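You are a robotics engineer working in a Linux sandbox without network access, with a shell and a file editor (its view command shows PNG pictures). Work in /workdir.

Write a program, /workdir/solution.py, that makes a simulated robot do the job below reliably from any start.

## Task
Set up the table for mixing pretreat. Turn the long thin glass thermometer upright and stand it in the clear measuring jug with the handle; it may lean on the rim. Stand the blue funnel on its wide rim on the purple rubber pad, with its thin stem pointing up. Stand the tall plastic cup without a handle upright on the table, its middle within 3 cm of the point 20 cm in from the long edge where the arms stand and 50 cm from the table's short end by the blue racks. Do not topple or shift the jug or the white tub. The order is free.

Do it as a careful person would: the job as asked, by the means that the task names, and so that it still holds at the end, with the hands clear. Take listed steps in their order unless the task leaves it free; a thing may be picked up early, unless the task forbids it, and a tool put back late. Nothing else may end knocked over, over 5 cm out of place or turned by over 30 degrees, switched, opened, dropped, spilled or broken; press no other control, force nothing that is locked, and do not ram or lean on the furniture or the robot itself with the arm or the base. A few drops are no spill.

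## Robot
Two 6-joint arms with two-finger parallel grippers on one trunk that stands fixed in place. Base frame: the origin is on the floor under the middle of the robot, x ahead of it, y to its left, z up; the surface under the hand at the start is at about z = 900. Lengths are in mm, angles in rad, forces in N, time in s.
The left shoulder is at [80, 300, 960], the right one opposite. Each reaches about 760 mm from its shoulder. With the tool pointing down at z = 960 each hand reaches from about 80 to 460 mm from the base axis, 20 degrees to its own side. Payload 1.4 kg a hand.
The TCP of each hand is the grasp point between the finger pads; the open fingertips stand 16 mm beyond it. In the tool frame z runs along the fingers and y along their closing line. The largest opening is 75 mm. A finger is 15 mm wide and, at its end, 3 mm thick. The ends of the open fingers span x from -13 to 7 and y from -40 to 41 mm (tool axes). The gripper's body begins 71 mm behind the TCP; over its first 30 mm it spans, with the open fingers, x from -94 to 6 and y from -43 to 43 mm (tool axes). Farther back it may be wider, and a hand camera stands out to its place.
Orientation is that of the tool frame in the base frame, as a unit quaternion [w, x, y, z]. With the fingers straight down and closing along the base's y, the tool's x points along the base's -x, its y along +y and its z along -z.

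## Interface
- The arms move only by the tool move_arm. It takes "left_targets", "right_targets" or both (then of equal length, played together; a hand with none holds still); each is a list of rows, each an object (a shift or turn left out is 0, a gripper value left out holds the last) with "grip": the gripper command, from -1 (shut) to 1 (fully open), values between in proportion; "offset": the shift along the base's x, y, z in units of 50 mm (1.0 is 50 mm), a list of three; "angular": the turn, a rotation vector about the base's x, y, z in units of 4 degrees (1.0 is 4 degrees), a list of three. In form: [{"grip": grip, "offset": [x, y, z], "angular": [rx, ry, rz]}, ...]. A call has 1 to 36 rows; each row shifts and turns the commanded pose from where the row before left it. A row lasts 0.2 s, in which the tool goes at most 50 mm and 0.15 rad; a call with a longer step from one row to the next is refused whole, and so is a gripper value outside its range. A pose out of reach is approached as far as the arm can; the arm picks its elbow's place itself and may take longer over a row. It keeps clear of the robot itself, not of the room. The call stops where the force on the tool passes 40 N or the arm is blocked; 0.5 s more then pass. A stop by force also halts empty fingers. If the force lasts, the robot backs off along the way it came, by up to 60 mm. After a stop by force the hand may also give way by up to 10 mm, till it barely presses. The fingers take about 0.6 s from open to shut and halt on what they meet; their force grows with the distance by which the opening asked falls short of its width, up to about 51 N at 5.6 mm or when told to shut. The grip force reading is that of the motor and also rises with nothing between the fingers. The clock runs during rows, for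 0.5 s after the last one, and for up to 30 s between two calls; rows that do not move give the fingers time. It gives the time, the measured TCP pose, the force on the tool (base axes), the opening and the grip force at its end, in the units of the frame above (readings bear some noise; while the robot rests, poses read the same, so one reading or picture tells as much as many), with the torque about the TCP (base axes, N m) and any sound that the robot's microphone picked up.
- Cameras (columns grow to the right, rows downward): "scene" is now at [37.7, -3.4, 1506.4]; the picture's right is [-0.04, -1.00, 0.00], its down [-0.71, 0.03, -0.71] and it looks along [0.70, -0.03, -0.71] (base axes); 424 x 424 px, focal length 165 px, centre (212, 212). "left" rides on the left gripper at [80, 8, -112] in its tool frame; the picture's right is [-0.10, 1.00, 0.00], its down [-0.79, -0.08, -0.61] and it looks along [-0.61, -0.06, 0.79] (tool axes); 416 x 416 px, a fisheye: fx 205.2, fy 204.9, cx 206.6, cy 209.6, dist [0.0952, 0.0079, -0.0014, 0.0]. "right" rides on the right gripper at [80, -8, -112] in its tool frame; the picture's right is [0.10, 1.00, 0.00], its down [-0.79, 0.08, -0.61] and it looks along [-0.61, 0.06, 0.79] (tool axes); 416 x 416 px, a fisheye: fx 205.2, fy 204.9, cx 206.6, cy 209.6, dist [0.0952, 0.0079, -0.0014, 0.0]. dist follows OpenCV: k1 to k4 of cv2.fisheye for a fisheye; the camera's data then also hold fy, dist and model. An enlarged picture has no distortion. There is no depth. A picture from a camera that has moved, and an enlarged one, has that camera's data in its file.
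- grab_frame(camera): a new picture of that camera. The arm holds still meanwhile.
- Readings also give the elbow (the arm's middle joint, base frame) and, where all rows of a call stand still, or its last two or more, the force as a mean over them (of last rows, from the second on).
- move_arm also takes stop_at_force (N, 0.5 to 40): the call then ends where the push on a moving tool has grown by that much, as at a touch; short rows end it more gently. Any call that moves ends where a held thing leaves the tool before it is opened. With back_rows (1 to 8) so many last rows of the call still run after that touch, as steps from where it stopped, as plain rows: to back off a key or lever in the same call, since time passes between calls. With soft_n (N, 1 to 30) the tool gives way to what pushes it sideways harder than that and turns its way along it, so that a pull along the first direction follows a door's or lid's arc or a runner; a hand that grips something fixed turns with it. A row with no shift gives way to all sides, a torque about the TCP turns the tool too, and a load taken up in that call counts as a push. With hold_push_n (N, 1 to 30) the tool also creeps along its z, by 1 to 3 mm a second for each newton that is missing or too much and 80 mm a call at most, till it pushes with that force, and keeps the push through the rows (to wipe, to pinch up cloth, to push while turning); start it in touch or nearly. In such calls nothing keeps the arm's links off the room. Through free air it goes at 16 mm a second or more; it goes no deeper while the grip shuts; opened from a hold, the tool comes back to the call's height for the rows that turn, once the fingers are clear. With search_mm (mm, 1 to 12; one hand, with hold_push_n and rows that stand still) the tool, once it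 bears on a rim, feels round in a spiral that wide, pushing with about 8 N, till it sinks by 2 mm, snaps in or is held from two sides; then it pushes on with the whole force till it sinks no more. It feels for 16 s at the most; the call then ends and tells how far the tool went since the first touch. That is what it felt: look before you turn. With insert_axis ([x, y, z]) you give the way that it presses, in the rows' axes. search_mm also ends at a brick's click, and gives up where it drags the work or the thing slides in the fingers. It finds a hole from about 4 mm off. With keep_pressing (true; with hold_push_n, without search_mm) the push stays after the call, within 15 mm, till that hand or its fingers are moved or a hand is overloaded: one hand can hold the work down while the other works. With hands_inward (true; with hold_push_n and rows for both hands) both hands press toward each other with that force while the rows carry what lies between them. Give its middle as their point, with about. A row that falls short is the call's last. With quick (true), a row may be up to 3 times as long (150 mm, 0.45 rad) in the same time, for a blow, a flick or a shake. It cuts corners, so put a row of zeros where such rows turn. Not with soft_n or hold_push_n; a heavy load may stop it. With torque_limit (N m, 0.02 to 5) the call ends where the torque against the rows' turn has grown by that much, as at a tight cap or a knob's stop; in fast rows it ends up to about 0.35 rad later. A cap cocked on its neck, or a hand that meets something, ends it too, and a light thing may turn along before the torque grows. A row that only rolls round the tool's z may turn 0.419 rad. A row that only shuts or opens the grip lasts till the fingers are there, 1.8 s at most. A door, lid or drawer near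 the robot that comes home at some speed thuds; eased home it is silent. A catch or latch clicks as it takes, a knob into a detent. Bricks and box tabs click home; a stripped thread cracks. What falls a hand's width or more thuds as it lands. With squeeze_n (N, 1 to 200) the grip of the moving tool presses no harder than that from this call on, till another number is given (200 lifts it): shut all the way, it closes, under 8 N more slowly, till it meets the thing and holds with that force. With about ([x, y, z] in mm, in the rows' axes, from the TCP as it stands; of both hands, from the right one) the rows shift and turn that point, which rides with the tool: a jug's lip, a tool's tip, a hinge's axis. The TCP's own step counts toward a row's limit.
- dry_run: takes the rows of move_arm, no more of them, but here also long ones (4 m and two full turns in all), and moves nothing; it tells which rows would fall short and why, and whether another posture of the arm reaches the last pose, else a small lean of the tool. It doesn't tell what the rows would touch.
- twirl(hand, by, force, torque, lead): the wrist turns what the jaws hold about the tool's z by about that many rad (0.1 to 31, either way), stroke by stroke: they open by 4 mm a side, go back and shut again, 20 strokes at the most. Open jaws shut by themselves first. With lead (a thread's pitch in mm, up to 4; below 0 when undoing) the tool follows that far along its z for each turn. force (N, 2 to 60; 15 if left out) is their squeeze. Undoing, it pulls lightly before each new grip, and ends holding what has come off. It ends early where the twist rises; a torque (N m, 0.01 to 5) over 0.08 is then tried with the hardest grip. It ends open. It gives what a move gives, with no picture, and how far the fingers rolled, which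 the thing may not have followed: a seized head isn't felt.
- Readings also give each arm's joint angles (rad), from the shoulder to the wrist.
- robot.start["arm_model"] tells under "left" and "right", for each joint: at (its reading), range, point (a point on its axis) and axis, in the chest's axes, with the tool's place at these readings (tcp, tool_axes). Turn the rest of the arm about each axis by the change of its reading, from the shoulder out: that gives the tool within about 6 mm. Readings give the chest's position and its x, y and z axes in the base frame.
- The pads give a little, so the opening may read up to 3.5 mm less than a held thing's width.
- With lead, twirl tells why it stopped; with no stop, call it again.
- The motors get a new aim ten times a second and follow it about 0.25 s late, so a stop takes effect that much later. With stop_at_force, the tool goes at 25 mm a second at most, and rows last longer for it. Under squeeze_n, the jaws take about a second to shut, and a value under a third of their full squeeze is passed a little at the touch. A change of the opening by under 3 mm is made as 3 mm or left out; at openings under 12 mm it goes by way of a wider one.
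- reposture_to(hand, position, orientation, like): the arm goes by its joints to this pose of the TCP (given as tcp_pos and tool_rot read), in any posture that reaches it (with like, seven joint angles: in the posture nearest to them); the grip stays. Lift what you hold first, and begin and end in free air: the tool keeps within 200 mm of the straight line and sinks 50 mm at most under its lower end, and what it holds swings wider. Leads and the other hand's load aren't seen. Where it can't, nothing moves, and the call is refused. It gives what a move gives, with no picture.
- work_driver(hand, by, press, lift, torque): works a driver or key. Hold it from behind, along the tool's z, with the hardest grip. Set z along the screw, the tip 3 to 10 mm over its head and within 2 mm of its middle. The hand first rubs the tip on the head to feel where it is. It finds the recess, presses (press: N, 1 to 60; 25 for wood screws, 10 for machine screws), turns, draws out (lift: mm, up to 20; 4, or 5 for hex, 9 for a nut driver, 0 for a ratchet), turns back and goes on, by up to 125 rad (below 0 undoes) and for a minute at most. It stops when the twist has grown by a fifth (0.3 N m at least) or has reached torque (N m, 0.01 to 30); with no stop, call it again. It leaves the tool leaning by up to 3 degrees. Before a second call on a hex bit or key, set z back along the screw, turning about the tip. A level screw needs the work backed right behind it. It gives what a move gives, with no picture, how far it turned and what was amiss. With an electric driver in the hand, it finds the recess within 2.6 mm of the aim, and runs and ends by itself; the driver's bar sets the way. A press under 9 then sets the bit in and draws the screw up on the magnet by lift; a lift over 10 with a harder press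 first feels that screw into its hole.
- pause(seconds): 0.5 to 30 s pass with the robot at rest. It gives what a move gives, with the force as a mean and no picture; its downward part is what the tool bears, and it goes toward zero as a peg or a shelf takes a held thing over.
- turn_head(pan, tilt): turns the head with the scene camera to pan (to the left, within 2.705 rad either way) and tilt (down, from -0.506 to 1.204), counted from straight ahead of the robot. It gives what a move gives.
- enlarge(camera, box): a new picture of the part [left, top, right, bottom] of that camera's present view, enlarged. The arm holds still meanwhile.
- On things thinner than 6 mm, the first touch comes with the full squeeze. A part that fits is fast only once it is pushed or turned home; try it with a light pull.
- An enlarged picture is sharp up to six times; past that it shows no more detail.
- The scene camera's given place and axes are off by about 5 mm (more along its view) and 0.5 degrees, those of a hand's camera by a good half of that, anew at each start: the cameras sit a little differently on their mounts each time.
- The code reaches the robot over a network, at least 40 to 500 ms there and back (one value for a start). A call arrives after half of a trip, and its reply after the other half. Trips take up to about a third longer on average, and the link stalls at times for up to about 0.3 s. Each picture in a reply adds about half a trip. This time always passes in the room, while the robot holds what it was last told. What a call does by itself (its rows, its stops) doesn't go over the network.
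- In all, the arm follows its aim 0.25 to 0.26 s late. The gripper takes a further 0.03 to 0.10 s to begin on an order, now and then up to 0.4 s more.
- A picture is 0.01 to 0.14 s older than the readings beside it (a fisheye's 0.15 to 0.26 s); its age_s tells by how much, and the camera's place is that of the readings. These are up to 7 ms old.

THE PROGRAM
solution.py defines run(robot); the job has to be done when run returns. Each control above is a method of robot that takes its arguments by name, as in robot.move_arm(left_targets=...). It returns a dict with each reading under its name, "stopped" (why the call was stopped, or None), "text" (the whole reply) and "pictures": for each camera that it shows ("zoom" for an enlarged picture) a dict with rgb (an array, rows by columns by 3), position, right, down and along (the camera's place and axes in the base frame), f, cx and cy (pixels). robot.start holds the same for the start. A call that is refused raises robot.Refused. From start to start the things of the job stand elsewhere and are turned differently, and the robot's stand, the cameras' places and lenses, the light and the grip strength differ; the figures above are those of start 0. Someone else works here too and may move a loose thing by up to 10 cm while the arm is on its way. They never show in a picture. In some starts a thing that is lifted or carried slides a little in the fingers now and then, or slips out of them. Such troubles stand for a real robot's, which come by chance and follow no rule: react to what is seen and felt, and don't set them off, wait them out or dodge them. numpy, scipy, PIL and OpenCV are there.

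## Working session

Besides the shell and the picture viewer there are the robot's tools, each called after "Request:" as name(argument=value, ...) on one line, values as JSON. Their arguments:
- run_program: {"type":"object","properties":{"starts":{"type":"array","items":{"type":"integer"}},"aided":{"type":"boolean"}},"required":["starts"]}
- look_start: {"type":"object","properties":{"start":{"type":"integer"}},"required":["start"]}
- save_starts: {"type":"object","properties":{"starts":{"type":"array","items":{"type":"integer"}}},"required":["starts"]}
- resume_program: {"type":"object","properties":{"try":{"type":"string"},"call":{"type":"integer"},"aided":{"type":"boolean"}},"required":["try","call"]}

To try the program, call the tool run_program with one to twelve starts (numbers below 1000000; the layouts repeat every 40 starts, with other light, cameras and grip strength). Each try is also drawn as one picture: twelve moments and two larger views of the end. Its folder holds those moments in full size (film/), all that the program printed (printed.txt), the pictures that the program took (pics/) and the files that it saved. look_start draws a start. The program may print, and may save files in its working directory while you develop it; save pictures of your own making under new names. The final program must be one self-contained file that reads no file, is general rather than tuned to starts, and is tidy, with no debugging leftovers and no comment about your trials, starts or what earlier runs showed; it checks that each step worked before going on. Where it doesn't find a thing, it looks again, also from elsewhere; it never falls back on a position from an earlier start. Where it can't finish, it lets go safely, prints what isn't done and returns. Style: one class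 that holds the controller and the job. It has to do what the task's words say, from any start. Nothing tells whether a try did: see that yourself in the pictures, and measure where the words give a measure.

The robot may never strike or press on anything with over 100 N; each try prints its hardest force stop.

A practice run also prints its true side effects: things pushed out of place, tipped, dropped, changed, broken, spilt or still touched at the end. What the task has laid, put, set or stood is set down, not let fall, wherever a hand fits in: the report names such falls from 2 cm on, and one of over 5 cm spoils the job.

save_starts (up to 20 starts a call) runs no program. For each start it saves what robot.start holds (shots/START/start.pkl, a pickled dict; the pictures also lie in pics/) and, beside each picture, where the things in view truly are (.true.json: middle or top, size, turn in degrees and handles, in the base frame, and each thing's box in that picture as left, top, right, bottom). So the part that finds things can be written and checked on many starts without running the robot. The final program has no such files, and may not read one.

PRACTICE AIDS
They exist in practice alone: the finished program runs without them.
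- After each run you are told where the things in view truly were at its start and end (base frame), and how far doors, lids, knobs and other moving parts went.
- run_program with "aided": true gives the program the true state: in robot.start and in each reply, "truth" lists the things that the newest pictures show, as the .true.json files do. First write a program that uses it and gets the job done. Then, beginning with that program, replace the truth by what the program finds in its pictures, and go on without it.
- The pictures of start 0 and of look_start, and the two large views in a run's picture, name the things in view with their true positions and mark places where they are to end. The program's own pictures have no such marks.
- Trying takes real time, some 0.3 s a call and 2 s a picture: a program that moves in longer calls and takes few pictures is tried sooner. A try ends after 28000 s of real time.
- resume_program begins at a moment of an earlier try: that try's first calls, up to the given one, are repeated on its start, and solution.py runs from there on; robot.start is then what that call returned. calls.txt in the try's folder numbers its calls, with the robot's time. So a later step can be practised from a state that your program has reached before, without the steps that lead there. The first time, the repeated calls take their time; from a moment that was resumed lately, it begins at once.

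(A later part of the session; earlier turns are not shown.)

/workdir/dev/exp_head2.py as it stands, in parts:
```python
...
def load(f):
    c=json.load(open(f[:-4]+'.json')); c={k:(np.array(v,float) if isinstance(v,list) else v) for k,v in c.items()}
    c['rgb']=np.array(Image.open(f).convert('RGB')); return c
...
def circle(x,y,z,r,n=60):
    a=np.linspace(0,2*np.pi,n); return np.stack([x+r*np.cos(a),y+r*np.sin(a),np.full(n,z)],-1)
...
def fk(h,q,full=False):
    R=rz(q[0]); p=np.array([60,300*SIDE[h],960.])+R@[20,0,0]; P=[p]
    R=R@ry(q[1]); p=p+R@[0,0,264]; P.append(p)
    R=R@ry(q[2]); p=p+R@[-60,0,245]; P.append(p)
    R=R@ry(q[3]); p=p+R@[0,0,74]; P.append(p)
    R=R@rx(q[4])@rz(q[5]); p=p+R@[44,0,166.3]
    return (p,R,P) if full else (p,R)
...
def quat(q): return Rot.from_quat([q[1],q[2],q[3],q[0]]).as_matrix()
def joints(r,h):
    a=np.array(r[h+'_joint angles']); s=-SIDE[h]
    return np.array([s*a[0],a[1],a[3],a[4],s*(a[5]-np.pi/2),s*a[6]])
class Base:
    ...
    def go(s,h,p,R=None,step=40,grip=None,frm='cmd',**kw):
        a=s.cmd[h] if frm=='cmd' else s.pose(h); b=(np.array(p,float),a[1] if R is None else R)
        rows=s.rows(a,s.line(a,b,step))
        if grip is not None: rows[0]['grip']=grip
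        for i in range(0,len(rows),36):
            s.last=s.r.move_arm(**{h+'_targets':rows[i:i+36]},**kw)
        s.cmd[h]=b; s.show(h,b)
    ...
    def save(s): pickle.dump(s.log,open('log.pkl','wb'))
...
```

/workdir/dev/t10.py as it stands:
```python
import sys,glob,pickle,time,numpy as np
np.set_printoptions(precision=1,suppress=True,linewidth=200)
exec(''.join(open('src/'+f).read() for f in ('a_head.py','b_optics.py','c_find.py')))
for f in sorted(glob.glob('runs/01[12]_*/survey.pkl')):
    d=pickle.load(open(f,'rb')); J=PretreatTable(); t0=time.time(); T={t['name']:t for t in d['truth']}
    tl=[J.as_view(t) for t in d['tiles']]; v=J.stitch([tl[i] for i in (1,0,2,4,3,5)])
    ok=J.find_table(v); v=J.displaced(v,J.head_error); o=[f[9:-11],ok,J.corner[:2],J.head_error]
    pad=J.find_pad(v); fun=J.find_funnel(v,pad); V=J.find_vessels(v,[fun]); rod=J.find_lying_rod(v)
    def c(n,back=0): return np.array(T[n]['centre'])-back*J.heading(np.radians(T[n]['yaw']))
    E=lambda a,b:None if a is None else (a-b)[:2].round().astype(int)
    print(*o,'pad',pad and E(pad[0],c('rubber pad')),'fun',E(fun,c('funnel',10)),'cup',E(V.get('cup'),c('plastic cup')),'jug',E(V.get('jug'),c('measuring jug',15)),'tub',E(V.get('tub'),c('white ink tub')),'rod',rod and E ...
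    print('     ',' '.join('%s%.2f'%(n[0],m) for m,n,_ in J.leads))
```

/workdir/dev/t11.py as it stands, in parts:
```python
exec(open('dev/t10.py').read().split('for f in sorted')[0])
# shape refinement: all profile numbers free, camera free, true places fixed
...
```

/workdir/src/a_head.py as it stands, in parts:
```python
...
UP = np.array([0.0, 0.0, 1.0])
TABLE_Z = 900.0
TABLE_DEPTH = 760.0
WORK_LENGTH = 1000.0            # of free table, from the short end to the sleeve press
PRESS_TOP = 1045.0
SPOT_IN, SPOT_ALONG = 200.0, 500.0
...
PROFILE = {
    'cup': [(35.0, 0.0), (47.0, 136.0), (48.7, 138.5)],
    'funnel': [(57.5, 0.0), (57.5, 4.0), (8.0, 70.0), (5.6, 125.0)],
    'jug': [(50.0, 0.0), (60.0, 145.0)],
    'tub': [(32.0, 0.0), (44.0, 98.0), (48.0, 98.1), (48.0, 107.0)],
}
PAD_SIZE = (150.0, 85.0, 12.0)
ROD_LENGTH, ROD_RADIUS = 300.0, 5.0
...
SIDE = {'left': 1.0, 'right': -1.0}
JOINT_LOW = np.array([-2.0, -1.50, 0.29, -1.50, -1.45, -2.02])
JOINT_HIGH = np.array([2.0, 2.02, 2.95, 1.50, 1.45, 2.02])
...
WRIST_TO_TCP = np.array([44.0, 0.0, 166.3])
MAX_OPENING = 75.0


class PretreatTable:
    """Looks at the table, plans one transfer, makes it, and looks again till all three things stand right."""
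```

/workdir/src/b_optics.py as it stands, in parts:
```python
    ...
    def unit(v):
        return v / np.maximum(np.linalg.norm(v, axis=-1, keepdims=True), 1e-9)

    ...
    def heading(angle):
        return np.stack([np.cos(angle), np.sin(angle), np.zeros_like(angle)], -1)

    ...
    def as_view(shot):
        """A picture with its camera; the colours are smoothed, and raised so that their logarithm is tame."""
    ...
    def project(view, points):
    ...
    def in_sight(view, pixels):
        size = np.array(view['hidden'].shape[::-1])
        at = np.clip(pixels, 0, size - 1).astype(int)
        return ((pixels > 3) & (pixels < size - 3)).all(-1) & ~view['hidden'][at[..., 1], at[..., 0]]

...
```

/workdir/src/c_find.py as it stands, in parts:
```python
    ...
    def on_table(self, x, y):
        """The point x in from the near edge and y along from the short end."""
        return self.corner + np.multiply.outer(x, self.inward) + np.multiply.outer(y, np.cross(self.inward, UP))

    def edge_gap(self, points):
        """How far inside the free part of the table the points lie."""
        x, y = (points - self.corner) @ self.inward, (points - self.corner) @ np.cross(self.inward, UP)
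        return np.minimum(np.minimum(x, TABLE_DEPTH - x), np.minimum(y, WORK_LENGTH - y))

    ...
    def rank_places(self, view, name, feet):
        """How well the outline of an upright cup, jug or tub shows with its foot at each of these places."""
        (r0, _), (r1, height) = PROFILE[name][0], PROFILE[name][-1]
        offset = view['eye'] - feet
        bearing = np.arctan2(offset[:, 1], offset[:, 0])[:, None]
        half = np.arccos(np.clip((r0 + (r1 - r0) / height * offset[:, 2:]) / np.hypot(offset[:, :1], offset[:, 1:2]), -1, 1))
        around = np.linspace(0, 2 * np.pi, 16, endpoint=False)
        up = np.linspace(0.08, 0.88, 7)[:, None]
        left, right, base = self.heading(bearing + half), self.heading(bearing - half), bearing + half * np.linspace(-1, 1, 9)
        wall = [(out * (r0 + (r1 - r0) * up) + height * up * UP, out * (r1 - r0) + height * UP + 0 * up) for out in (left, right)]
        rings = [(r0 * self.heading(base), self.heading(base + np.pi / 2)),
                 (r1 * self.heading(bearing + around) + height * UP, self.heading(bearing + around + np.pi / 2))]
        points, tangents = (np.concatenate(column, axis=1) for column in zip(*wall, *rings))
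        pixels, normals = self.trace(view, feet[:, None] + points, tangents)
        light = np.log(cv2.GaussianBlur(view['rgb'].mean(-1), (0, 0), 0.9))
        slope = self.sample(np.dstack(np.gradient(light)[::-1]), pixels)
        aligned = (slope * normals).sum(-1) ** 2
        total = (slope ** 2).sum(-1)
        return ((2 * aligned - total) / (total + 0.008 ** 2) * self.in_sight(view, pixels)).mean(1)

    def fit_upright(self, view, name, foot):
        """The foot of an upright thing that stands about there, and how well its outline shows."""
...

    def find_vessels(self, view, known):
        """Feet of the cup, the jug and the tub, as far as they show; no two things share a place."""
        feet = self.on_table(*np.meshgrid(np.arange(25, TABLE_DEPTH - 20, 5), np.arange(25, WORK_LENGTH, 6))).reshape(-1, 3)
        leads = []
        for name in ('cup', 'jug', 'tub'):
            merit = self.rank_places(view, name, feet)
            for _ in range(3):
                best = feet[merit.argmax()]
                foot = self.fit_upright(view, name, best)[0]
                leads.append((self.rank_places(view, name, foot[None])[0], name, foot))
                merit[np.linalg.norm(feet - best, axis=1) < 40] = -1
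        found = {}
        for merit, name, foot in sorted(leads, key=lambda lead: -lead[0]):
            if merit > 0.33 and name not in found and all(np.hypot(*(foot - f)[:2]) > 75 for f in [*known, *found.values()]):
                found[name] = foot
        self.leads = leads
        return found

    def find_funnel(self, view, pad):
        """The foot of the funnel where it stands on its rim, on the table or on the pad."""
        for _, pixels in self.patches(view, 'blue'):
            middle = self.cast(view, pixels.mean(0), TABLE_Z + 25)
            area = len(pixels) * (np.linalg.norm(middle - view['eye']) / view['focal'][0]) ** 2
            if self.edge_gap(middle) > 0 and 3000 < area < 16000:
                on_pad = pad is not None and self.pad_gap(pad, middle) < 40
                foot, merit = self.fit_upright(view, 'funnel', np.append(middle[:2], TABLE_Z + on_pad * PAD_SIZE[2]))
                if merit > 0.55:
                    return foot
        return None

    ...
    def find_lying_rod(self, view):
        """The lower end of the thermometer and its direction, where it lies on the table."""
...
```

```bash
cd /workdir; python3 - <<'E'
p='src/a_head.py'; s=open(p).read()
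s=s.replace("TABLE_DEPTH = 760.0","TABLE_DEPTH = 766.0").replace("[(32.0, 0.0), (44.0, 98.0), (48.0, 98.1), (48.0, 107.0)]","[(31.0, 0.0), (43.0, 98.0), (47.0, 98.1), (47.0, 108.0)]")
s=s.replace("PAD_SIZE =","MIN_MERIT = {'cup': 0.6, 'jug': 0.58, 'tub': 0.4}\nPAD_SIZE =")
open(p,'w').write(s)
p='src/c_find.py'; s=open(p).read()
s=s.replace("        (r0, _), (r1, height) = PROFILE[name][0], PROFILE[name][-1]\n","        (r0, _), (r1, height), (rim, top) = PROFILE[name][0], PROFILE[name][1], PROFILE[name][-1]\n")
s=s.replace("(r1 * self.heading(bearing + around) + height * UP,","(rim * self.heading(bearing + around) + top * UP,")
s=s.replace("""        return ((2 * aligned - total) / (total + 0.008 ** 2) * self.in_sight(view, pixels)).mean(1)
""","""        seen = self.in_sight(view, pixels)
        return ((2 * aligned - total) / (total + 0.008 ** 2) * seen).sum(1) / np.maximum(seen.sum(1), 0.75 * seen.shape[1])
""")
a=s.index("    def find_vessels"); b=s.index("    def find_funnel")
s=s[:a]+'''    def masked(self, view, *bodies):
        """The view with the pictures of these convex sets of points marked as hidden."""
        hidden = view['hidden'].astype(np.uint8)
        for points in bodies:
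            hull = cv2.convexHull(np.clip(self.project(view, points), -3000, 3000).astype(np.int32))
            cv2.fillConvexPoly(hidden, hull, 1)
            cv2.polylines(hidden, [hull], True, 1, 7)
        return dict(view, hidden=hidden > 0)

    def without(self, view, name, foot):
        """The view with an upright thing marked as hidden."""
        rings = [foot + r * self.heading(np.linspace(0, 2 * np.pi, 24)) + z * UP for r, z in PROFILE[name]]
        return self.masked(view, *(np.vstack(pair) for pair in zip(rings, rings[1:])))

    def find_vessel(self, view, name, taken):
        """The foot of the upright cup, jug or tub; it doesn't share a place with any of the feet in taken."""
        feet = self.on_table(*np.meshgrid(np.arange(25, TABLE_DEPTH - 20, 5), np.arange(25, WORK_LENGTH, 6))).reshape(-1, 3)
        for foot in taken:
            feet = feet[np.linalg.norm(feet - foot, axis=1) > 70]
        merits, leads = self.rank_places(view, name, feet), []
        for _ in range(3):
            best = feet[merits.argmax()]
            leads.append(self.fit_upright(view, name, best)[0])
            merits[np.linalg.norm(feet - best, axis=1) < 30] = -1
        merits = self.rank_places(view, name, np.array(leads))
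        self.dbg = merits
        return leads[merits.argmax()] if merits.max() > MIN_MERIT[name] else None

'''+s[b:]
open(p,'w').write(s)
p='dev/t10.py'; s=open(p).read()
s=s.replace("V=J.find_vessels(v,[fun]); rod=J.find_lying_rod(v)","""rod=J.find_lying_rod(v); V={'funnel':fun}; w=J.without(v,'funnel',fun); M=[]
    for n in ('cup','jug','tub'):
        r=J.find_vessel(w,n,V.values()); M+=list(J.dbg*100)
        if r is not None: V[n]=r; w=J.without(w,n,r)""").replace(",round(time.time()-t0,1))\n    print('     ',' '.join('%s%.2f'%(n[0],m) for m,n,_ in J.leads))",",np.array(M).astype(int))").replace(",J.head_error]","]")
open(p,'w').write(s)
E
python3 dev/t10.py
```

```text
start0 True [301.9 498.7] pad [ 0 -1] fun [2 1] cup [2 1] jug [2 1] tub [3 1] rod [2 1] [81 41 30 79 39 41 72 47 34]
start1 True [391.8 401.3] pad [-9  1] fun [-6  0] cup [-5  2] jug [-7 -2] tub [-3  1] rod [-7  0] [89 33 39 86 34 29 71 25 22]
start11 True [302.5 498.3] pad [1 1] fun [2 3] cup [1 1] jug [2 4] tub [2 2] rod [2 2] [94 45 41 83 46 35 52 28 24]
start15 True [301.4 394.7] pad [-1 -4] fun [ 2 -3] cup [ 1 -3] jug [ 1 -2] tub [ 2 -3] rod [ 2 -2] [88 54 39 85 43 45 72 44 31]
start17 True [351.2 350. ] pad [-1  1] fun [2 0] cup [2 1] jug [2 1] tub [2 1] rod [1 0] [89 45 41 85 27 36 69 65 37]
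start18 True [298.4 496. ] pad [-3 -3] fun [-1 -2] cup [-1 -2] jug [-2 -1] tub [-1 -1] rod [-2 -2] [89 41 37 76 22 39 70 37 15]
start2 True [297.2 300.5] pad [-4  2] fun [-2  2] cup [-1  3] jug [-2  2] tub [0 3] rod [-1  2] [85 48 40 89 41 33 54 54 39]
start22 True [399.1 297.9] pad [-2 -1] fun [-1  0] cup [-2 -1] jug [-1  1] tub [ 0 -1] rod [0 1] [91 47 32 83 41 25 62 27 33]
start23 True [305.  296.5] pad [ 4 -3] fun [ 5 -4] cup [ 6 -3] jug [ 4 -4] tub [ 6 -3] rod [ 5 -3] [81 54 41 79 50 40 66 31 22]
start26 True [393.  403.7] pad [-8  3] fun [-5  3] cup [-3  5] jug [-2 -1] tub [-2  3] rod [-6  2] [86 49 38 78 30 31 63 30 27]
start28 True [348.8 448.4] pad [-2 -1] fun [1 1] cup [0 1] jug [3 0] tub [2 2] rod [1 0] [87 42 37 81 42 31 68 29 24]
start3 True [301.8 597.6] pad [ 1 -1] fun [3 1] cup [2 1] jug [3 2] tub [3 2] rod [2 1] [85 41 34 85 21 24 58 27 32]
start37 True [395.  296.5] pad [-6 -3] fun [-4 -4] cup [-2 -3] jug [-6 -5] tub [-2 -4] rod [-4 -3] [85 48 30 82 26 31 70 34 33]
start4 True [298.5 498.4] pad [-3  0] fun [-1  0] cup [-1  0] jug [-2  0] tub [0 1] rod [-1  0] [85 42 33 82 43 36 61 26 41]
```

```bash
cd /workdir; sed -i "s/'tub': 0.4}/'tub': 0.45}/" src/a_head.py; cat > dev/t12.py <<'E'
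exec(open('dev/t10.py').read().split('for f in sorted')[0])
sys.path.insert(0,'dev'); from base import quat,fk,joints
from PIL import Image
J=PretreatTable(); out=[]
L=pickle.load(open('runs/010_start22/log.pkl','rb')); L2=pickle.load(open('runs/009_start30/log.pkl','rb'))
print([(round(r['left_width'])) for h,r,c,T in L])
for h,r,c,T in (L2[1],L[1],L[-1]):
    v=J.as_view(c); p=np.array(r[h+'_tcp_pos']); R=quat(r[h+'_tool_rot']); w=r[h+'_width']; print(fk(h,joints(r,h))[0]-p,(v['eye']-p)@R)
    im=cv2.resize(np.clip(255*(c['rgb']/255.)**0.6,0,255).astype(np.uint8)[120:330,60:360],None,fx=3,fy=3,interpolation=cv2.INTER_CUBIC)
    for s in (1,-1):
        for x,y,z in [(7,-1.7,16),(-6,-1.7,16),(7,1.5,16),(7,0,0),(7,6,-60),(7,30,-60),(7,8,0),(-13,0,0)]:
            u=(J.project(v,p+R@[x,s*(w/2+y),z])-[60,120])*3; cv2.circle(im,tuple(u.astype(int).tolist()),2,(255,0,0),-1)
    out.append(im)
Image.fromarray(np.vstack([np.hstack(out[:2]),np.hstack([out[2],out[2]*0])])).save('m.png')
E
python3 dev/t12.py
```

```text
[63, 63, 63, 0, 0]
[-0.05 -0.21 -1.05] [  80.57    7.85 -111.45]
[0.28 0.13 0.86] [  80.01    8.75 -111.43]
[-0.31 -0.15  0.57] [  80.1     7.4  -111.16]
```

View /workdir/m.png

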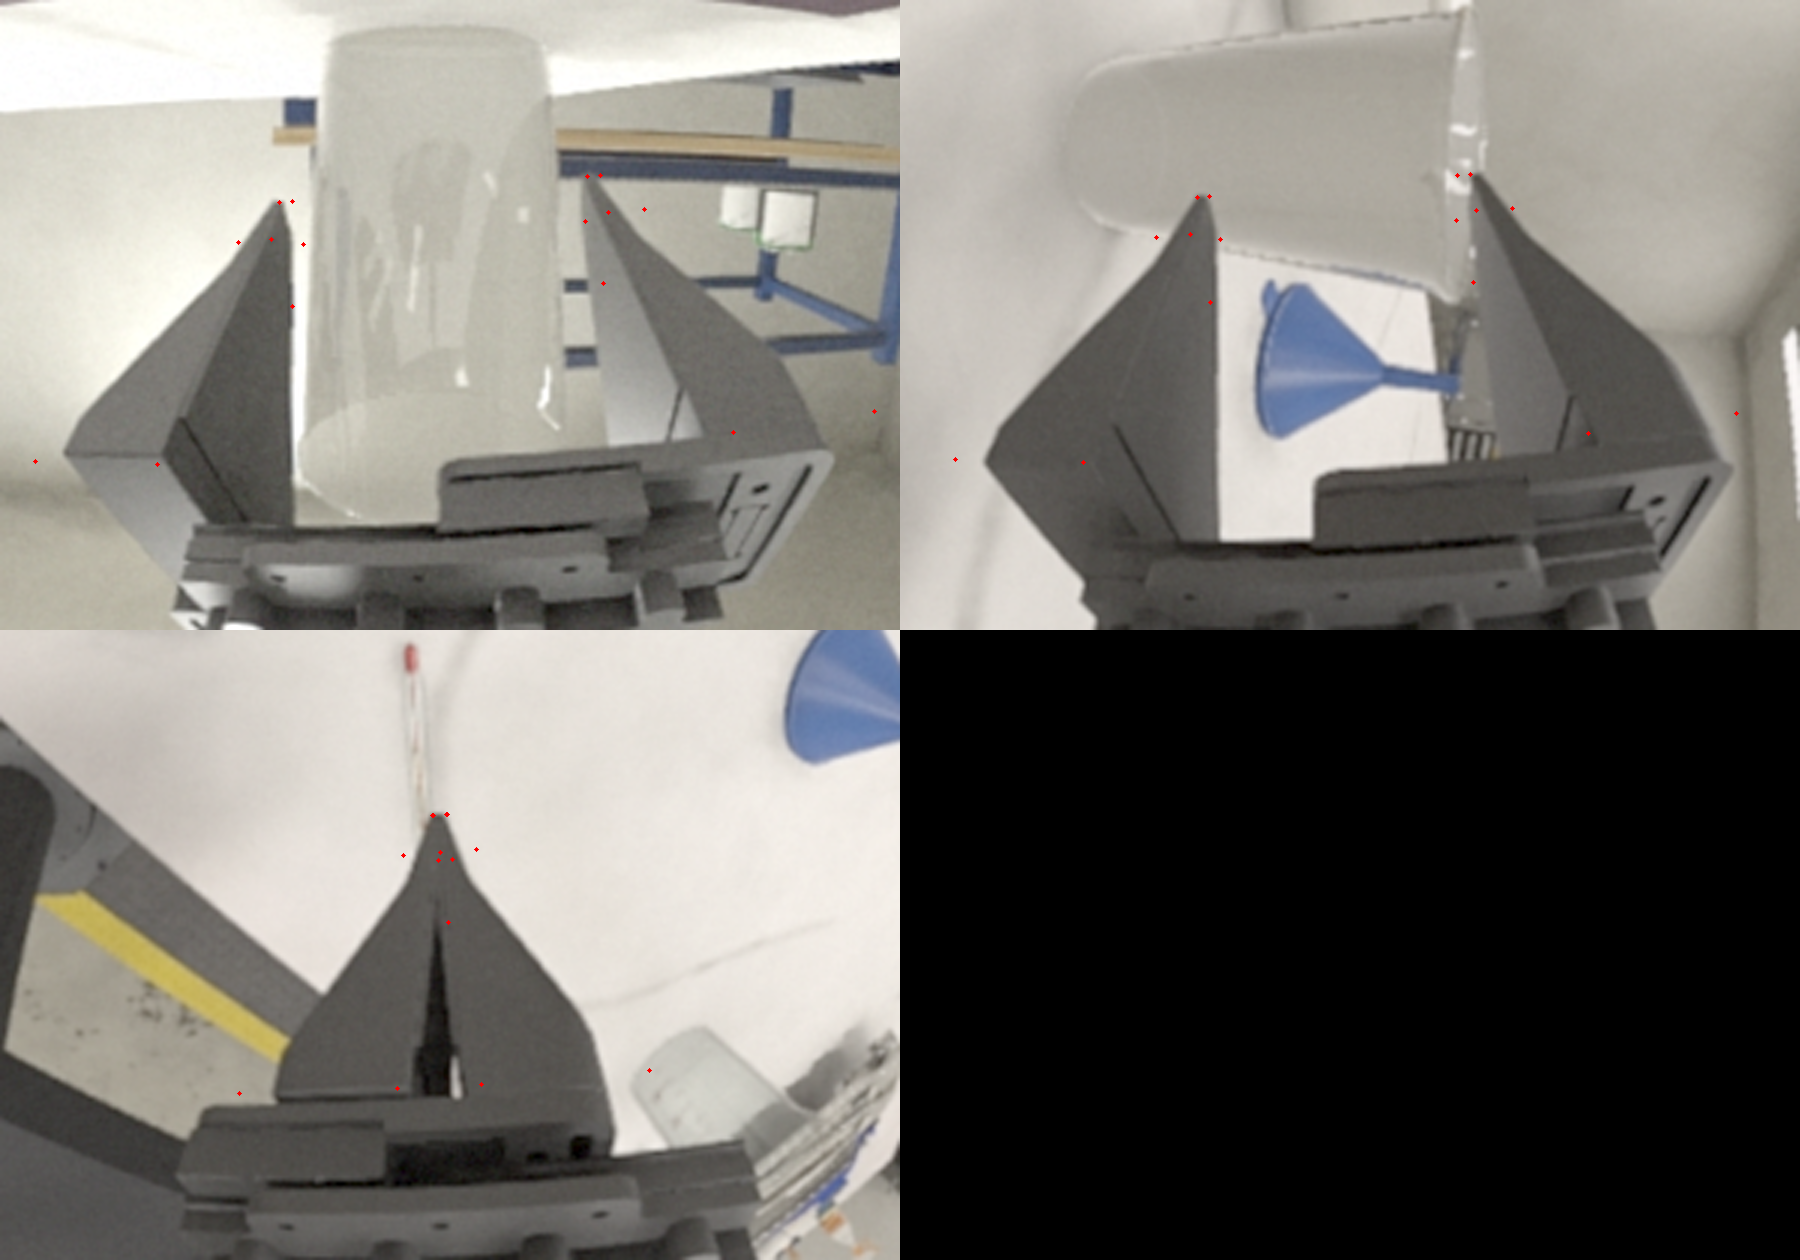

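```bash
cd /workdir/src; python3 - <<'E'
p='a_head.py'; s=open(p).read()
s=s.replace("MAX_OPENING = 75.0\n","""HOME = np.array([1.22, -0.30, 1.20, 1.00, 0.0, 0.0])         # hand high and out to the side
MAX_OPENING = 75.0

# The hand as balls (x, y, z, radius) in the tool frame; a finger's y counts from its inner face.
FINGER_BALLS = np.array([(0, 1, 9, 7), (-4, 3, -8, 11), (-12, 6, -27, 18), (-14, 10, -52, 20), (-55, 8, -55, 24)], float)
HAND_BALLS = np.array([(-44, 0, -95, 50), (-44, 0, -135, 40), (-44, 0, -166, 42), (-88, 0, -166, 36),
                       (45, 0, -120, 20), (80, 0, -112, 18)], float)
ARM_RADIUS = 40.0

OPENING = {'cup': 28.0, 'funnel': 50.0, 'rod': 36.0}
SQUEEZE = {'cup': 25.0, 'funnel': 20.0, 'rod': 22.0}
CARRY_LIFT = 22.0
ROD_LEAN, ROD_OFF_MIDDLE = np.radians(9.0), 14.0
STOPOVER_COST = 6.0
""")
open(p,'w').write(s)
E
cat > d_kin.py <<'E'
    # ------------------------------------------------------------------ poses and kinematics

    @staticmethod
    def turn(axis, angle):
        """Poses (4 x 4) that turn about the x, y or z axis (0, 1 or 2)."""
        pose = np.tile(np.eye(4), (*np.shape(angle), 1, 1))
        i, j = (axis + 1) % 3, (axis + 2) % 3
        pose[..., i, i] = pose[..., j, j] = np.cos(angle)
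        pose[..., j, i] = np.sin(angle)
        pose[..., i, j] = -pose[..., j, i]
        return pose

    @staticmethod
    def shift(offset):
        """Poses (4 x 4) that only shift."""
        pose = np.tile(np.eye(4), (*np.shape(offset)[:-1], 1, 1))
        pose[..., :3, 3] = offset
        return pose

    @staticmethod
    def apply(pose, points):
        return points @ np.swapaxes(pose[..., :3, :3], -1, -2) + pose[..., None, :3, 3]

    @staticmethod
    def mount(hand):
        """Where the arm's first axis meets the height of its shoulder."""
        return np.array([60.0, 300.0 * SIDE[hand], 960.0])

    def bearing(self, hand, points):
        offset = points - self.mount(hand)
        return np.arctan2(offset[..., 1], offset[..., 0])

    def links(self, hand, q):
        """The poses of elbow, forearm's end, wrist centre and tool for these joint angles."""
        shoulder = self.shift(self.mount(hand)) @ self.turn(2, q[..., 0]) @ self.shift([20, 0, 0])
        elbow = shoulder @ self.turn(1, q[..., 1]) @ self.shift([0, 0, 264])
        forearm = elbow @ self.turn(1, q[..., 2]) @ self.shift([-60, 0, 245])
        wrist = forearm @ self.turn(1, q[..., 3]) @ self.shift([0, 0, 74])
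        return elbow, forearm, wrist, wrist @ self.turn(0, q[..., 4]) @ self.turn(2, q[..., 5]) @ self.shift(WRIST_TO_TCP)

    def tool_pose(self, hand, q):
        return self.links(hand, q)[-1]

    def joints_for(self, hand, pose):
        """Joint angles that give these tool poses; NaN where there are none."""
        wrist = pose[..., :3, 3] - pose[..., :3, :3] @ WRIST_TO_TCP
        base = self.bearing(hand, wrist)
        local = self.turn(2, -base) @ pose
        pitch = (np.arctan2(local[..., 0, 2], local[..., 2, 2]) + np.pi / 4) % (2 * np.pi) - np.pi / 4
        wrist = wrist - self.mount(hand)
        out = np.hypot(wrist[..., 0], wrist[..., 1]) - 20 - 74 * np.sin(pitch)
        up = wrist[..., 2] - 74 * np.cos(pitch)
        forearm = np.hypot(60, 245)
        bend = np.arccos(np.clip((out ** 2 + up ** 2 - 264 ** 2 - forearm ** 2) / (2 * 264 * forearm), -1, 1))
        shoulder = np.arctan2(out, up) - np.arctan2(forearm * np.sin(bend), 264 + forearm * np.cos(bend))
        elbow = bend + np.arctan2(60, 245)
        q = np.stack([base, shoulder, elbow, pitch - shoulder - elbow, -np.arcsin(np.clip(local[..., 1, 2], -1, 1)),
                      np.arctan2(local[..., 1, 0], local[..., 1, 1])], -1)
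        readings = q - self.play[hand]
        allowed = ((readings >= JOINT_LOW) & (readings <= JOINT_HIGH)).all(-1) & (bend > 0)
        return np.where(allowed[..., None], q, np.nan)

    def drawn_back(self, hand, pose, up, back):
        """The pose raised, and drawn back toward the arm's own axis."""
        return self.shift(up * UP - back * self.heading(self.bearing(hand, pose[..., :3, 3]))) @ pose

    # ------------------------------------------------------------------ keeping clear

    def obstacles(self, scene, *skip):
        """The things of a scene as upright cylinders (x, y, radius, top)."""
        press = self.on_table(0, WORK_LENGTH + 9000)
        cylinders = [(0, 0, 70, 1600), (*press[:2], 9000, PRESS_TOP)]
        for name, place in scene.items():
            if name in skip:
                continue
            if name == 'pad':
                cylinders += [(*(place[0] + k * place[1])[:2], 54, place[0][2]) for k in (-42, 0, 42)]
            elif name == 'rod' and place[1][2] > 0.5:
                cylinders.append((*scene['jug'][:2], 115, TABLE_Z + ROD_LENGTH + 5))
            elif name == 'rod':
                cylinders += [(*(place[0] + k * place[1])[:2], 14, TABLE_Z + 13) for k in np.linspace(8, 292, 11)]
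            else:
                tiers = {'cup': [(50, 141)], 'tub': [(49, 110)], 'jug': [(112, 147)],
                         'funnel': [(78, 8), (50, 30), (30, 60), (12, 126)]}[name]
                cylinders += [(*place[:2], radius, place[2] + top) for radius, top in tiers]
        return np.array(cylinders, float)

    @staticmethod
    def body_balls(name):
        """A thing of the job as balls (x, y, z, radius) in its own frame."""
        if name == 'rod':
            return np.array([(x, 0, 0, 6) for x in np.linspace(5, ROD_LENGTH - 5, 15)])
        around = np.linspace(0, 2 * np.pi, 10, endpoint=False)
        rings = {'cup': [(28, 8, 8), (20, 60, 22), (24, 118, 25)], 'funnel': [(68, 8, 8), (30, 20, 18)]}[name]
        return np.array([(r * np.cos(a), r * np.sin(a), z, size) for r, z, size in rings for a in around])

    @staticmethod
    def gaps(centres, radii, cylinders):
        """The least distance of each set of balls from the cylinders; below zero where they overlap."""
        beside = np.hypot(centres[..., :1] - cylinders[:, 0], centres[..., 1:2] - cylinders[:, 1]) - cylinders[:, 2]
        above = centres[..., 2:] - cylinders[:, 3]
        distance = np.hypot(np.maximum(beside, 0), np.maximum(above, 0)) + np.minimum(np.maximum(beside, above), 0)
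        return (distance.min(-1) - radii).min(-1)

    def clearance(self, hand, q, cylinders, opening, load=None):
        """The least gap that arm, hand and load (balls in the tool frame) leave to the things and the table."""
        elbow, forearm, wrist, tool = self.links(hand, q)
        fingers = FINGER_BALLS + [0, opening / 2, 0, 0]
        balls = np.vstack([fingers, fingers * [1, -1, 1, 1], HAND_BALLS] + ([] if load is None else [load]))
        arm = [elbow + (forearm - elbow) * k for k in (0, 0.25, 0.5, 0.75, 1)] + [(forearm + wrist) / 2]
        centres = np.concatenate([self.apply(tool, balls[:, :3]), np.stack(arm, -3)[..., :3, 3]], -2)
        radii = np.append(balls[:, 3], [ARM_RADIUS] * len(arm))
        over_table = centres[..., 2] - radii - TABLE_Z + 5
        over_table[..., [0, 1, len(fingers), len(fingers) + 1]] += 30
        over_table[..., 2 * len(fingers) + len(HAND_BALLS):len(balls)] += 15
        return np.minimum(self.gaps(centres, radii, cylinders), over_table.min(-1))

    def clearest(self, hand, paths, cylinders, opening, load=None):
        """The first of these paths (arrays of joint angles) that keeps well clear, else the best that is clear at all."""
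        best, best_gap = None, -8.0
        for path in paths:
            if not np.isnan(path).any():
                gaps = self.clearance(hand, path, cylinders, opening, load)
                travel = np.append(0, np.linalg.norm(np.diff(self.tool_pose(hand, path)[:, :3, 3], axis=0), axis=1).cumsum())
                needed = np.minimum(np.minimum(gaps[0] + 0.1 * travel, gaps[-1] + 0.1 * (travel[-1] - travel)) - 4, 22)
                if (gaps >= needed).all():
                    return path
                if gaps.min() > 4 and (gaps - needed).min() > best_gap:
                    best, best_gap = path, (gaps - needed).min()
        return best

    @staticmethod
    def through(stops, step):
        """Points at most about one step apart on the straight lines through the stops."""
        legs = [np.linspace(a, b, int(np.nan_to_num(np.abs((b - a) / step).max())) + 2)[1:] for a, b in zip(stops, stops[1:])]
        return np.vstack([stops[0], *legs])

    def free_path(self, hand, start, end, cylinders, opening, load=None):
        """Joint angles from start to end, by way of higher poses where the direct way isn't clear."""
        def escapes(q):
            pose = self.tool_pose(hand, q)
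            tipped = [pose @ self.turn(1, -angle) for angle in (0, 0.35, 0.7)]
            ways = [[self.joints_for(hand, self.drawn_back(hand, p, up, back)) for p in tipped]
                    for up, back in ((70, 30), (150, 70), (0, 90), (260, 120), (160, 0), (280, 0))]
            return [[]] + [[q for q in way if not np.isnan(q[0])][:1] for way in ways]

        tucked = [np.append(q[0], HOME[1:]) for q in (start, end)]
        options = sorted(itertools.product(enumerate(escapes(start)), enumerate([[], tucked[1:], tucked[:1], tucked]),
                                           enumerate(escapes(end))), key=lambda option: sum(rank for rank, _ in option))
        paths = (self.through([start, *a, *b, *c, end], 0.04) for (_, a), (_, b), (_, c) in options)
        return self.clearest(hand, paths, cylinders, opening, load)

    def level_path(self, hand, start, end, cylinders, load):
        """Joint angles between two poses that differ by a turn about the vertical: as low and short as is clear."""
        def stop(position, twist):
            return np.append(position, twist)

        def path(up, via):
            (a, twist_a), (b, twist_b) = ends
            high = [self.drawn_back(hand, pose, up, 0.5 * up)[:3, 3] for pose in (start, end)]
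            middle = [] if via is None else [stop(np.append(via[:2], max(high[0][2], high[1][2])), (twist_a + twist_b) / 2)]
            track = self.through([stop(a, twist_a), stop(high[0], twist_a), *middle, stop(high[1], twist_b), stop(b, twist_b)],
                                 np.array([15, 15, 15, 0.06]))
            angles = self.bearing(hand, track[:, :3]) - self.bearing(hand, a) + track[:, 3]
            return self.joints_for(hand, self.shift(track[:, :3]) @ self.turn(2, angles) @ self.shift(-a) @ start)

        a, b = start[:3, 3], end[:3, 3]
        turned = end[:3, :3] @ start[:3, :3].T
        twist = np.arctan2(turned[1, 0], turned[0, 0]) - self.bearing(hand, b) + self.bearing(hand, a)
        roll = self.joints_for(hand, start)[5] - self.joints_for(hand, end)[5]
        ends = (a, 0.0), (b, (twist - roll + np.pi) % (2 * np.pi) - np.pi + roll)
        vias = sorted(self.grid(70, 50), key=lambda p: np.linalg.norm((p - a)[:2]) + np.linalg.norm((p - b)[:2]))
        paths = (path(up, via) for up in (0, 25, 80, 125, 150) for via in [None, *vias[:50]])
        return self.clearest(hand, paths, cylinders, 10, load)

    def grid(self, margin, step):
        """Points on the free part of the table that one of the hands comes near."""
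        points = self.on_table(*np.meshgrid(np.arange(margin, TABLE_DEPTH - margin, step),
                                            np.arange(margin, WORK_LENGTH - margin, step))).reshape(-1, 3)
        return points[np.min([np.linalg.norm(points - self.mount(hand), axis=1) for hand in SIDE], axis=0) < 700]

E
cat > e_plan.py <<'E'
    # ------------------------------------------------------------------ grips

    def facing(self, tilt):
        """The tool pointing along x and down by that many degrees, closing sideways, its camera underneath."""
        return self.turn(1, np.radians(90.0 + tilt))

    def cup_grips(self):
        """The cup is wider than the jaws open, so it is pinched by its wall, one finger inside the rim."""
        for side, tilt in itertools.product((1, -1), (12, 15, 18, 22, 26, 32, 40, 50, 60, 70)):
            slope = np.tan(np.radians(tilt))
            depth = min(17.0, 30 * slope)
            corner = [(depth / slope - min(depth * slope, 13)) / 2, 0, -depth]
            wall = self.shift([0, side * 47.3, 140]) @ self.turn(0, -side * np.radians(5))
            yield wall @ self.shift(corner) @ self.facing(tilt) @ self.shift([-6.5, 0, -16]), (17 - depth) ** 2 / 12 + abs(tilt - 45) / 60

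    def funnel_grips(self):
        """The funnel is taken by its stem."""
        for tilt, short in itertools.product((0, 4, 8, 14, 22, 32, 45, 60, 75), (2, 9)):
            height = 106 + max(0, 10 - tilt)
            yield self.shift([0, 0, height]) @ self.facing(tilt) @ self.shift([0, 0, -short]), abs(tilt - 30) / 30 + short / 3

    def rod_grips(self):
        """The thermometer is taken from above, with the fingertips down on the table."""
        for at, tilt, lean, flip in itertools.product((90, 150, 205, 230, 255), (50, 62, 75, 90, 103), (-8, 0, 8), (0, np.pi)):
            sine, cosine = np.sin(np.radians(tilt)), np.cos(np.radians(tilt))
            beyond = 16 - (ROD_RADIUS - 0.5 - 6.5 * abs(cosine)) / sine
            pose = (self.shift([at, 0, 0]) @ self.turn(0, np.radians(lean)) @ self.turn(2, flip)
                    @ self.facing(tilt) @ self.shift([0, 0, -beyond]))
            yield pose, ((tilt - 90) / 25) ** 2 + abs(lean) / 6 + abs(at - 190) / 100

    def frames_at(self, name, place):
        """The frames that a thing can be given at a place on the table; a turned thing can face any way."""
        if name == 'rod':
            return (self.shift(place[0]) @ self.turn(2, np.arctan2(place[1][1], place[1][0])))[None]
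        return self.shift(place) @ self.turn(2, np.radians(np.arange(-120.0, 121.0, 5.0)))

    def frames_in_jug(self, jug):
        """The frames of the thermometer standing in the jug, leaning a little toward the nearest part of the rim."""
        toward, spin = (a.ravel() for a in np.meshgrid(np.arange(8) * np.pi / 4, np.arange(24) * np.pi / 12))
        return (self.shift(jug + 5 * UP) @ self.turn(2, toward) @ self.shift([ROD_OFF_MIDDLE, 0, 0])
                @ self.turn(1, ROD_LEAN - np.pi / 2) @ self.turn(0, spin))

    def approach(self, name, hand, pose):
        """Where the open hand waits before it takes a thing at that pose, and where it goes after letting go."""
        if name == 'cup':
            return self.shift(28 * UP) @ pose @ self.shift([0, 0, -14])
        if name == 'funnel':
            return self.shift(6 * UP) @ pose @ self.shift([0, 0, -42])
        return self.drawn_back(hand, pose, 40, 10)

    def key_poses(self, name, hand, frames, grips, in_jug):
        """The tool at a thing, with the fingers withdrawn from it, and with the thing lifted."""
        at = frames @ grips
        if in_jug:
            inward = -ROD_OFF_MIDDLE * self.unit(frames[..., :3, 0] * [1, 1, 0])
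            return at, at @ self.shift([0, 0, -85]), self.shift(inward + 168 * UP) @ at
        return at, self.approach(name, hand, at), self.drawn_back(hand, at, CARRY_LIFT, 10)

    def rate(self, name, hand, frames, grips, cylinders, in_jug=False):
        """For each grip, the cost of using it in the best of the frames (inf if in none), and that frame."""
        costs = np.full((len(grips), len(frames)), np.inf)
        g, f = np.nonzero(~np.isnan(self.joints_for(hand, frames @ grips[:, None])[..., 0]))
        q = np.stack([self.joints_for(hand, pose) for pose in self.key_poses(name, hand, frames[f], grips[g], in_jug)])
        reached = ~np.isnan(q).any((0, 2))
        q, g, f = q[:, reached], g[reached], f[reached]
        gap = self.clearance(hand, q, cylinders, OPENING[name]).min(0)
        strain = (np.maximum(0.12 - np.minimum(q - JOINT_LOW, JOINT_HIGH - q), 0) / 0.08).max(0).sum(-1)
        cost = (np.maximum(30 - gap, 0) / 12) ** 2 + strain + np.maximum(0.8 - q[0, :, 2], 0) + q[0, :, 4] ** 2 + 0.1 * q[0, :, 5] ** 2
        costs[g, f] = np.where(gap > 6, cost, np.inf)
        return costs.min(1), frames[costs.argmin(1)]

    # ------------------------------------------------------------------ planning

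    def room_for(self, name, place, scene, *skip):
        """How much room a thing has at a place on the table."""
        balls = self.body_balls(name)
        centres = self.apply(self.frames_at(name, place)[0], balls[:, :3])
        return min(self.gaps(centres, balls[:, 3], self.obstacles(scene, name, *skip)), self.edge_gap(centres).min())

    def destination(self, name, scene):
        """Where a thing is to end, or None while that place is taken."""
        if name == 'rod':
            return (scene['jug'], UP) if 'jug' in scene else None
        if name == 'funnel':
            return scene['pad'][0] if 'pad' in scene and self.room_for(name, scene['pad'][0], scene, 'pad') > 0 else None
        spot = self.on_table(SPOT_IN, SPOT_ALONG)
        nearby = [spot] + list(spot + 12 * self.heading(np.arange(8) * np.pi / 4))
        return next((place for place in nearby if self.room_for(name, place, scene) > 10), None)

    def stopovers(self, name, scene):
        """Free places where a thing can be set down for a new grip or for the other hand, the handiest first."""
        if name == 'rod':
            ways = self.heading(np.arange(12) * np.pi / 6)
            places = [(p + ROD_RADIUS * UP - 200 * way, way) for p in self.grid(60, 60) for way in ways]
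            worth = [np.linalg.norm(end + 220 * way - self.mount('right')) + 0.5 * np.linalg.norm(end + 220 * way - self.mount('left'))
                     - 80 * way @ self.heading(self.bearing('right', end + 220 * way)) for end, way in places]
        else:
            places = self.grid(85, 45)
            worth = [sum(abs(np.linalg.norm(p - self.mount(hand)) - 520) for hand in SIDE) + 0.3 * np.linalg.norm(p - scene[name])
                     for p in places]
        return (places[k] for k in np.argsort(worth) if self.room_for(name, places[k], scene) > 35)

    def site(self, name, place, scene):
        """The rating of every grip of either hand on a thing at that place."""
        in_jug = name == 'rod' and place[1][2] > 0.5
        frames = self.frames_in_jug(place[0]) if in_jug else self.frames_at(name, place)
        cylinders = self.obstacles(scene, name)
        return {hand: self.rate(name, hand, frames, self.grips[name], cylinders, in_jug) for hand in SIDE}

    def link(self, name, source, target, place):
        """The cheapest transfer between two rated sites."""
        costs = {hand: source[hand][0] + target[hand][0] + self.grip_costs[name] + self.mistrust[name, hand] for hand in SIDE}
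        hand = min(SIDE, key=lambda h: costs[h].min())
        grip = costs[hand].argmin()
        return {'cost': costs[hand][grip], 'name': name, 'hand': hand, 'grip': grip, 'place': place,
                'from': source[hand][1][grip], 'to': target[hand][1][grip]}

    def route(self, name, scene):
        """The cost of bringing a thing to its destination, directly or by way of a stopover, and the first transfer."""
        place = self.destination(name, scene)
        if place is None:
            return np.inf, None
        source, target = self.site(name, scene[name], scene), self.site(name, place, scene)
        direct = self.link(name, source, target, place)
        routes = [(direct['cost'], direct)]
        if direct['cost'] > STOPOVER_COST + 5 and all(any(np.isfinite(s[h][0]).any() for h in SIDE) for s in (source, target)):
            for stop in itertools.islice(self.stopovers(name, scene), 60):
                middle = self.site(name, stop, scene)
                first = self.link(name, source, middle, stop)
                cost = first['cost'] + self.link(name, middle, target, place)['cost'] + STOPOVER_COST
                routes += [(cost, first)] if np.isfinite(cost) else []
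                if len(routes) > 6:
                    break
        return min(routes, key=lambda route: route[0])

    def best_order(self, names, scene, known):
        """The cost of the best order in which to place these things, each one left undone counting 100, and its first transfer."""
        if names not in known:
            options = [(100.0 * len(names), None)]
            for name in names:
                cost, first = self.route(name, scene)
                if np.isfinite(cost):
                    rest = tuple(n for n in names if n != name)
                    after = self.best_order(rest, {**scene, name: self.destination(name, scene)}, known)[0]
                    options.append((cost + after + 0.5 * len(rest) * (name == 'rod'), first))
            known[names] = min(options, key=lambda option: option[0])
        return known[names]

    def next_transfer(self, names):
        """The transfer to make now; where the things block each other, one of them is first set aside."""
        options = [self.best_order(names, self.scene, {})]
        for name in names if options[0][0] >= 100 and len(names) > 1 else ():
            source = self.site(name, self.scene[name], self.scene)
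            places = list(itertools.islice(self.stopovers(name, self.scene), 120))
            asides = [self.link(name, source, self.site(name, place, self.scene), place) for place in places[::6]]
            for first in [aside for aside in asides if np.isfinite(aside['cost'])][::2][:5]:
                after = self.best_order(names, {**self.scene, name: first['place']}, {})[0]
                options.append((first['cost'] + STOPOVER_COST + after, first))
                if after < 100:
                    break
        return min(options, key=lambda option: option[0])[1]

E
cd ..; cat > dev/t13.py <<'E'
import sys,glob,pickle,time,json,collections,numpy as np
np.set_printoptions(precision=1,suppress=True,linewidth=200)
exec(''.join(open('src/'+f).read() for f in ('a_head.py','b_optics.py','c_find.py','d_kin.py','e_plan.py')))
def make(s):
    T={}
    for c in ('scene','left','right'):
        for t in json.load(open(f'shots/{s}/pics/000_{c}.true.json'))['things']: T.setdefault(t['name'],t)
    J=PretreatTable(); J.play={h:np.zeros(6) for h in SIDE}; J.inward=np.array([1.,0,0])
    far=T.get('white table far end'); J.corner=(np.array(far.get('top',far.get('centre')))+[-380,520,0]) if far else np.array([300,500,900.])
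    way=lambda n:J.heading(np.radians(T[n]['yaw']))
    def c(n,back=0,z=900): p=np.array(T[n]['centre'])-back*way(n); p[2]=z; return p
    J.scene={'cup':c('plastic cup'),'funnel':c('funnel',10),'jug':c('measuring jug',15),'tub':c('white ink tub'),'pad':(c('rubber pad',0,912),way('rubber pad')),'rod':(c('lab thermometer',150,905),way('lab thermometer'))}
    J.grips={};J.grip_costs={}
    for n in ('cup','funnel','rod'):
        J.grips[n],J.grip_costs[n]=map(np.array,zip(*getattr(J,n+'_grips')()))
    J.mistrust={(n,h):np.zeros(len(J.grips[n])) for n in J.grips for h in SIDE}
    return J
def sim(s):
    J=make(s); names=('cup','funnel','rod'); t0=time.time(); o=[]
    for k in range(7):
        if not names: break
        m=J.next_transfer(names)
        if m is None: o.append('STUCK '+','.join(names)); break
        n,h=m['name'],m['hand']; G=J.grips[n][m['grip']]; dest=J.destination(n,J.scene); final=dest is not None and np.allclose(np.hstack(dest),np.hstack(m['place'])); jug=final and n=='rod'
        A=J.key_poses(n,h,m['from'],G,False); B=J.key_poses(n,h,m['to'],G,jug); home=HOME*[SIDE[h],1,1,1,1,1]
        b=J.body_balls(n); load=np.c_[J.apply(np.linalg.inv(G),b[:,:3]),b[:,3]]; cyl=J.obstacles(J.scene,n)
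        p1=J.free_path(h,home,J.joints_for(h,A[1]),J.obstacles(J.scene),OPENING[n])
        p2=J.free_path(h,J.joints_for(h,A[2]),J.joints_for(h,B[2]),cyl,10,load) if jug else J.level_path(h,A[2],B[2],cyl,load)
        J.scene[n]=m['place']; p3=J.free_path(h,J.joints_for(h,B[1]),home,J.obstacles(J.scene),OPENING[n])
        lift='X' if p2 is None else int(J.tool_pose(h,p2)[:,2,3].max()-A[0][2,3])
        o.append('%s%s:%s t%d c%.0f up%s%s'%(n[0],'' if final else '*',h[0],np.degrees(np.arcsin(-G[2,2])),m['cost'],lift,'' if p1 is not None and p3 is not None else ' NOPATH%d%d'%(p1 is None,p3 is None)))
        if final: names=tuple(x for x in names if x!=n)
    print(s,' | '.join(o),'%.0fs'%(time.time()-t0),flush=True)
if __name__=='__main__':
    for s in (map(int,sys.argv[1:]) if len(sys.argv)>1 else range(40)): sim(s)
E
export OMP_NUM_THREADS=1 OPENBLAS_NUM_THREADS=1; (python3 dev/t13.py $(seq 0 2 39) > /tmp/a.txt 2>&1 &  python3 dev/t13.py $(seq 1 2 39) > /tmp/b.txt 2>&1; wait); cat /tmp/a.txt /tmp/b.txt | sort -n
```

```text
0 f:l t22 c1 up34 | c:l t31 c0 up47 | r:r t82 c5 up377 1s
1 c:l t25 c1 up22 | f:l t7 c2 up34 | r:r t90 c1 up383 1s
2 r*:r t62 c2 up22 | f:r t31 c1 up34 | r:r t90 c1 upX | STUCK cup 7s
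3 f:l t31 c1 up34 | r:l t90 c1 up391 | c:l t39 c0 up22 1s
4 f:l t22 c1 up34 | r:r t82 c2 up376 | c:l t31 c1 up47 1s
5 c:r t11 c10 up47 | f:l t31 c1 up34 | r:r t90 c1 up375 1s
6 r*:r t49 c5 up22 | f:r t7 c2 up34 | r*:l t49 c3 up22 | r:r t74 c3 up478 | c:l t25 c2 up22 6s
7 f:l t14 c1 up59 | c:l t49 c0 up22 | r*:l t74 c1 up22 | r:r t77 c1 up618 2s
8 f:l t31 c1 up34 | r*:r t74 c1 up22 | r:r t90 c1 up661 | c:l t31 c0 up22 2s
9 f:l t31 c1 up59 | r*:r t74 c1 up22 | r:r t77 c1 upX | c:l t25 c1 up22 2s
10 f:l t31 c1 up59 | c:l t25 c2 up22 | r*:r t73 c2 up21 | r:r t82 c2 up451 2s
11 f:l t31 c1 up59 | r*:l t74 c1 up22 | r:r t77 c1 up374 | c:l t39 c0 up22 1s
12 c:l t39 c0 up22 | f:r t22 c1 up184 | r*:r t74 c2 upX | r:r t90 c1 upX 3s
13 f:l t31 c1 up59 | r*:r t49 c5 up22 | r:r t77 c1 up619 | c:l t25 c1 up22 1s
14 f:r t22 c1 up34 | c:l t31 c0 up47 | r:r t77 c1 up453 1s
15 f:r t0 c5 up59 | r*:r t74 c1 up22 | c:l t17 c5 up22 | r:r t90 c1 up381 2s
16 f:l t31 c1 up59 | r*:r t60 c4 up22 | c:l t11 c11 up22 | r:r t77 c1 up638 1s
17 f:l t4 c2 up59 | r:r t82 c3 up386 | STUCK cup 4s
18 f:l t22 c1 up59 | r*:r t74 c1 up22 | c:l t39 c0 up22 | r:r t82 c2 up375 1s
19 f:l t14 c1 up34 | c:l t14 c7 up22 | r:r t82 c2 upX 1s
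20 f:r t31 c1 up59 | r:r t82 c3 up376 | c:l t25 c1 up22 0s
21 f:l t31 c1 up34 | r*:r t74 c1 up22 | c:l t31 c0 up22 | r:l t90 c2 up406 3s
22 f:r t4 c2 up59 | r*:r t74 c1 up22 | r:r t90 c1 up376 | STUCK cup 5s
23 f:r t0 c2 up34 | r*:r t90 c0 up22 | r:r t90 c1 up375 | STUCK cup 6s
24 f:l t22 c1 up34 | c:l t11 c14 up22 | r*:r t74 c2 up22 | r:r t90 c0 up380 2s
25 f:l t4 c2 up58 | r*:r t74 c1 up22 | c:l t17 c5 up102 | r:r t90 c1 up378 2s
26 f:l t14 c1 up34 | r*:l t62 c2 up22 | r:r t77 c2 upX | STUCK cup 6s
27 f:r t31 c1 up59 | r:l t82 c2 up387 | c:l t39 c0 up22 2s
28 f*:r t0 c5 up47 | f:l t31 c1 up34 | r*:r t74 c1 up22 | c:l t25 c1 up22 | r:r t90 c0 up380 2s
29 f:l t14 c1 up34 | r*:l t62 c3 up22 | c:l t17 c5 up22 | r:r t77 c3 up429 1s
30 f:l t14 c1 up59 | r*:l t74 c1 up22 | r:r t74 c3 upX | c:l t17 c5 up102 2s
31 r:r t90 c1 upX | c:l t39 c0 up22 | STUCK funnel 4s
32 f:l t31 c1 up34 | r*:r t90 c0 up22 | c:l t31 c0 up22 | r:r t90 c1 up479 1s
33 f:l t31 c1 up34 | c:l t17 c5 upX | r*:r t74 c1 up22 | r:r t90 c1 up378 2s
34 c:l t39 c0 up47 | f:l t22 c1 up34 | r:r t90 c1 upX 1s
35 r*:l t49 c3 up22 | f:r t0 c5 up34 | r:r t77 c1 up374 | c:l t21 c2 up22 2s
36 f:l t22 c1 up59 | r:r t82 c4 up376 | c:l t25 c1 up22 1s
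37 r*:r t74 c1 up22 | f:l t0 c5 up34 | r:r t90 c1 up377 | STUCK cup 7s
38 f:l t22 c1 up59 | r*:r t90 c1 up22 | c:l t25 c1 up22 | r:r t90 c1 up378 1s
39 f:r t22 c1 up34 | r*:r t74 c1 up22 | r:l t82 c2 up403 | c:l t31 c0 up22 2s
```

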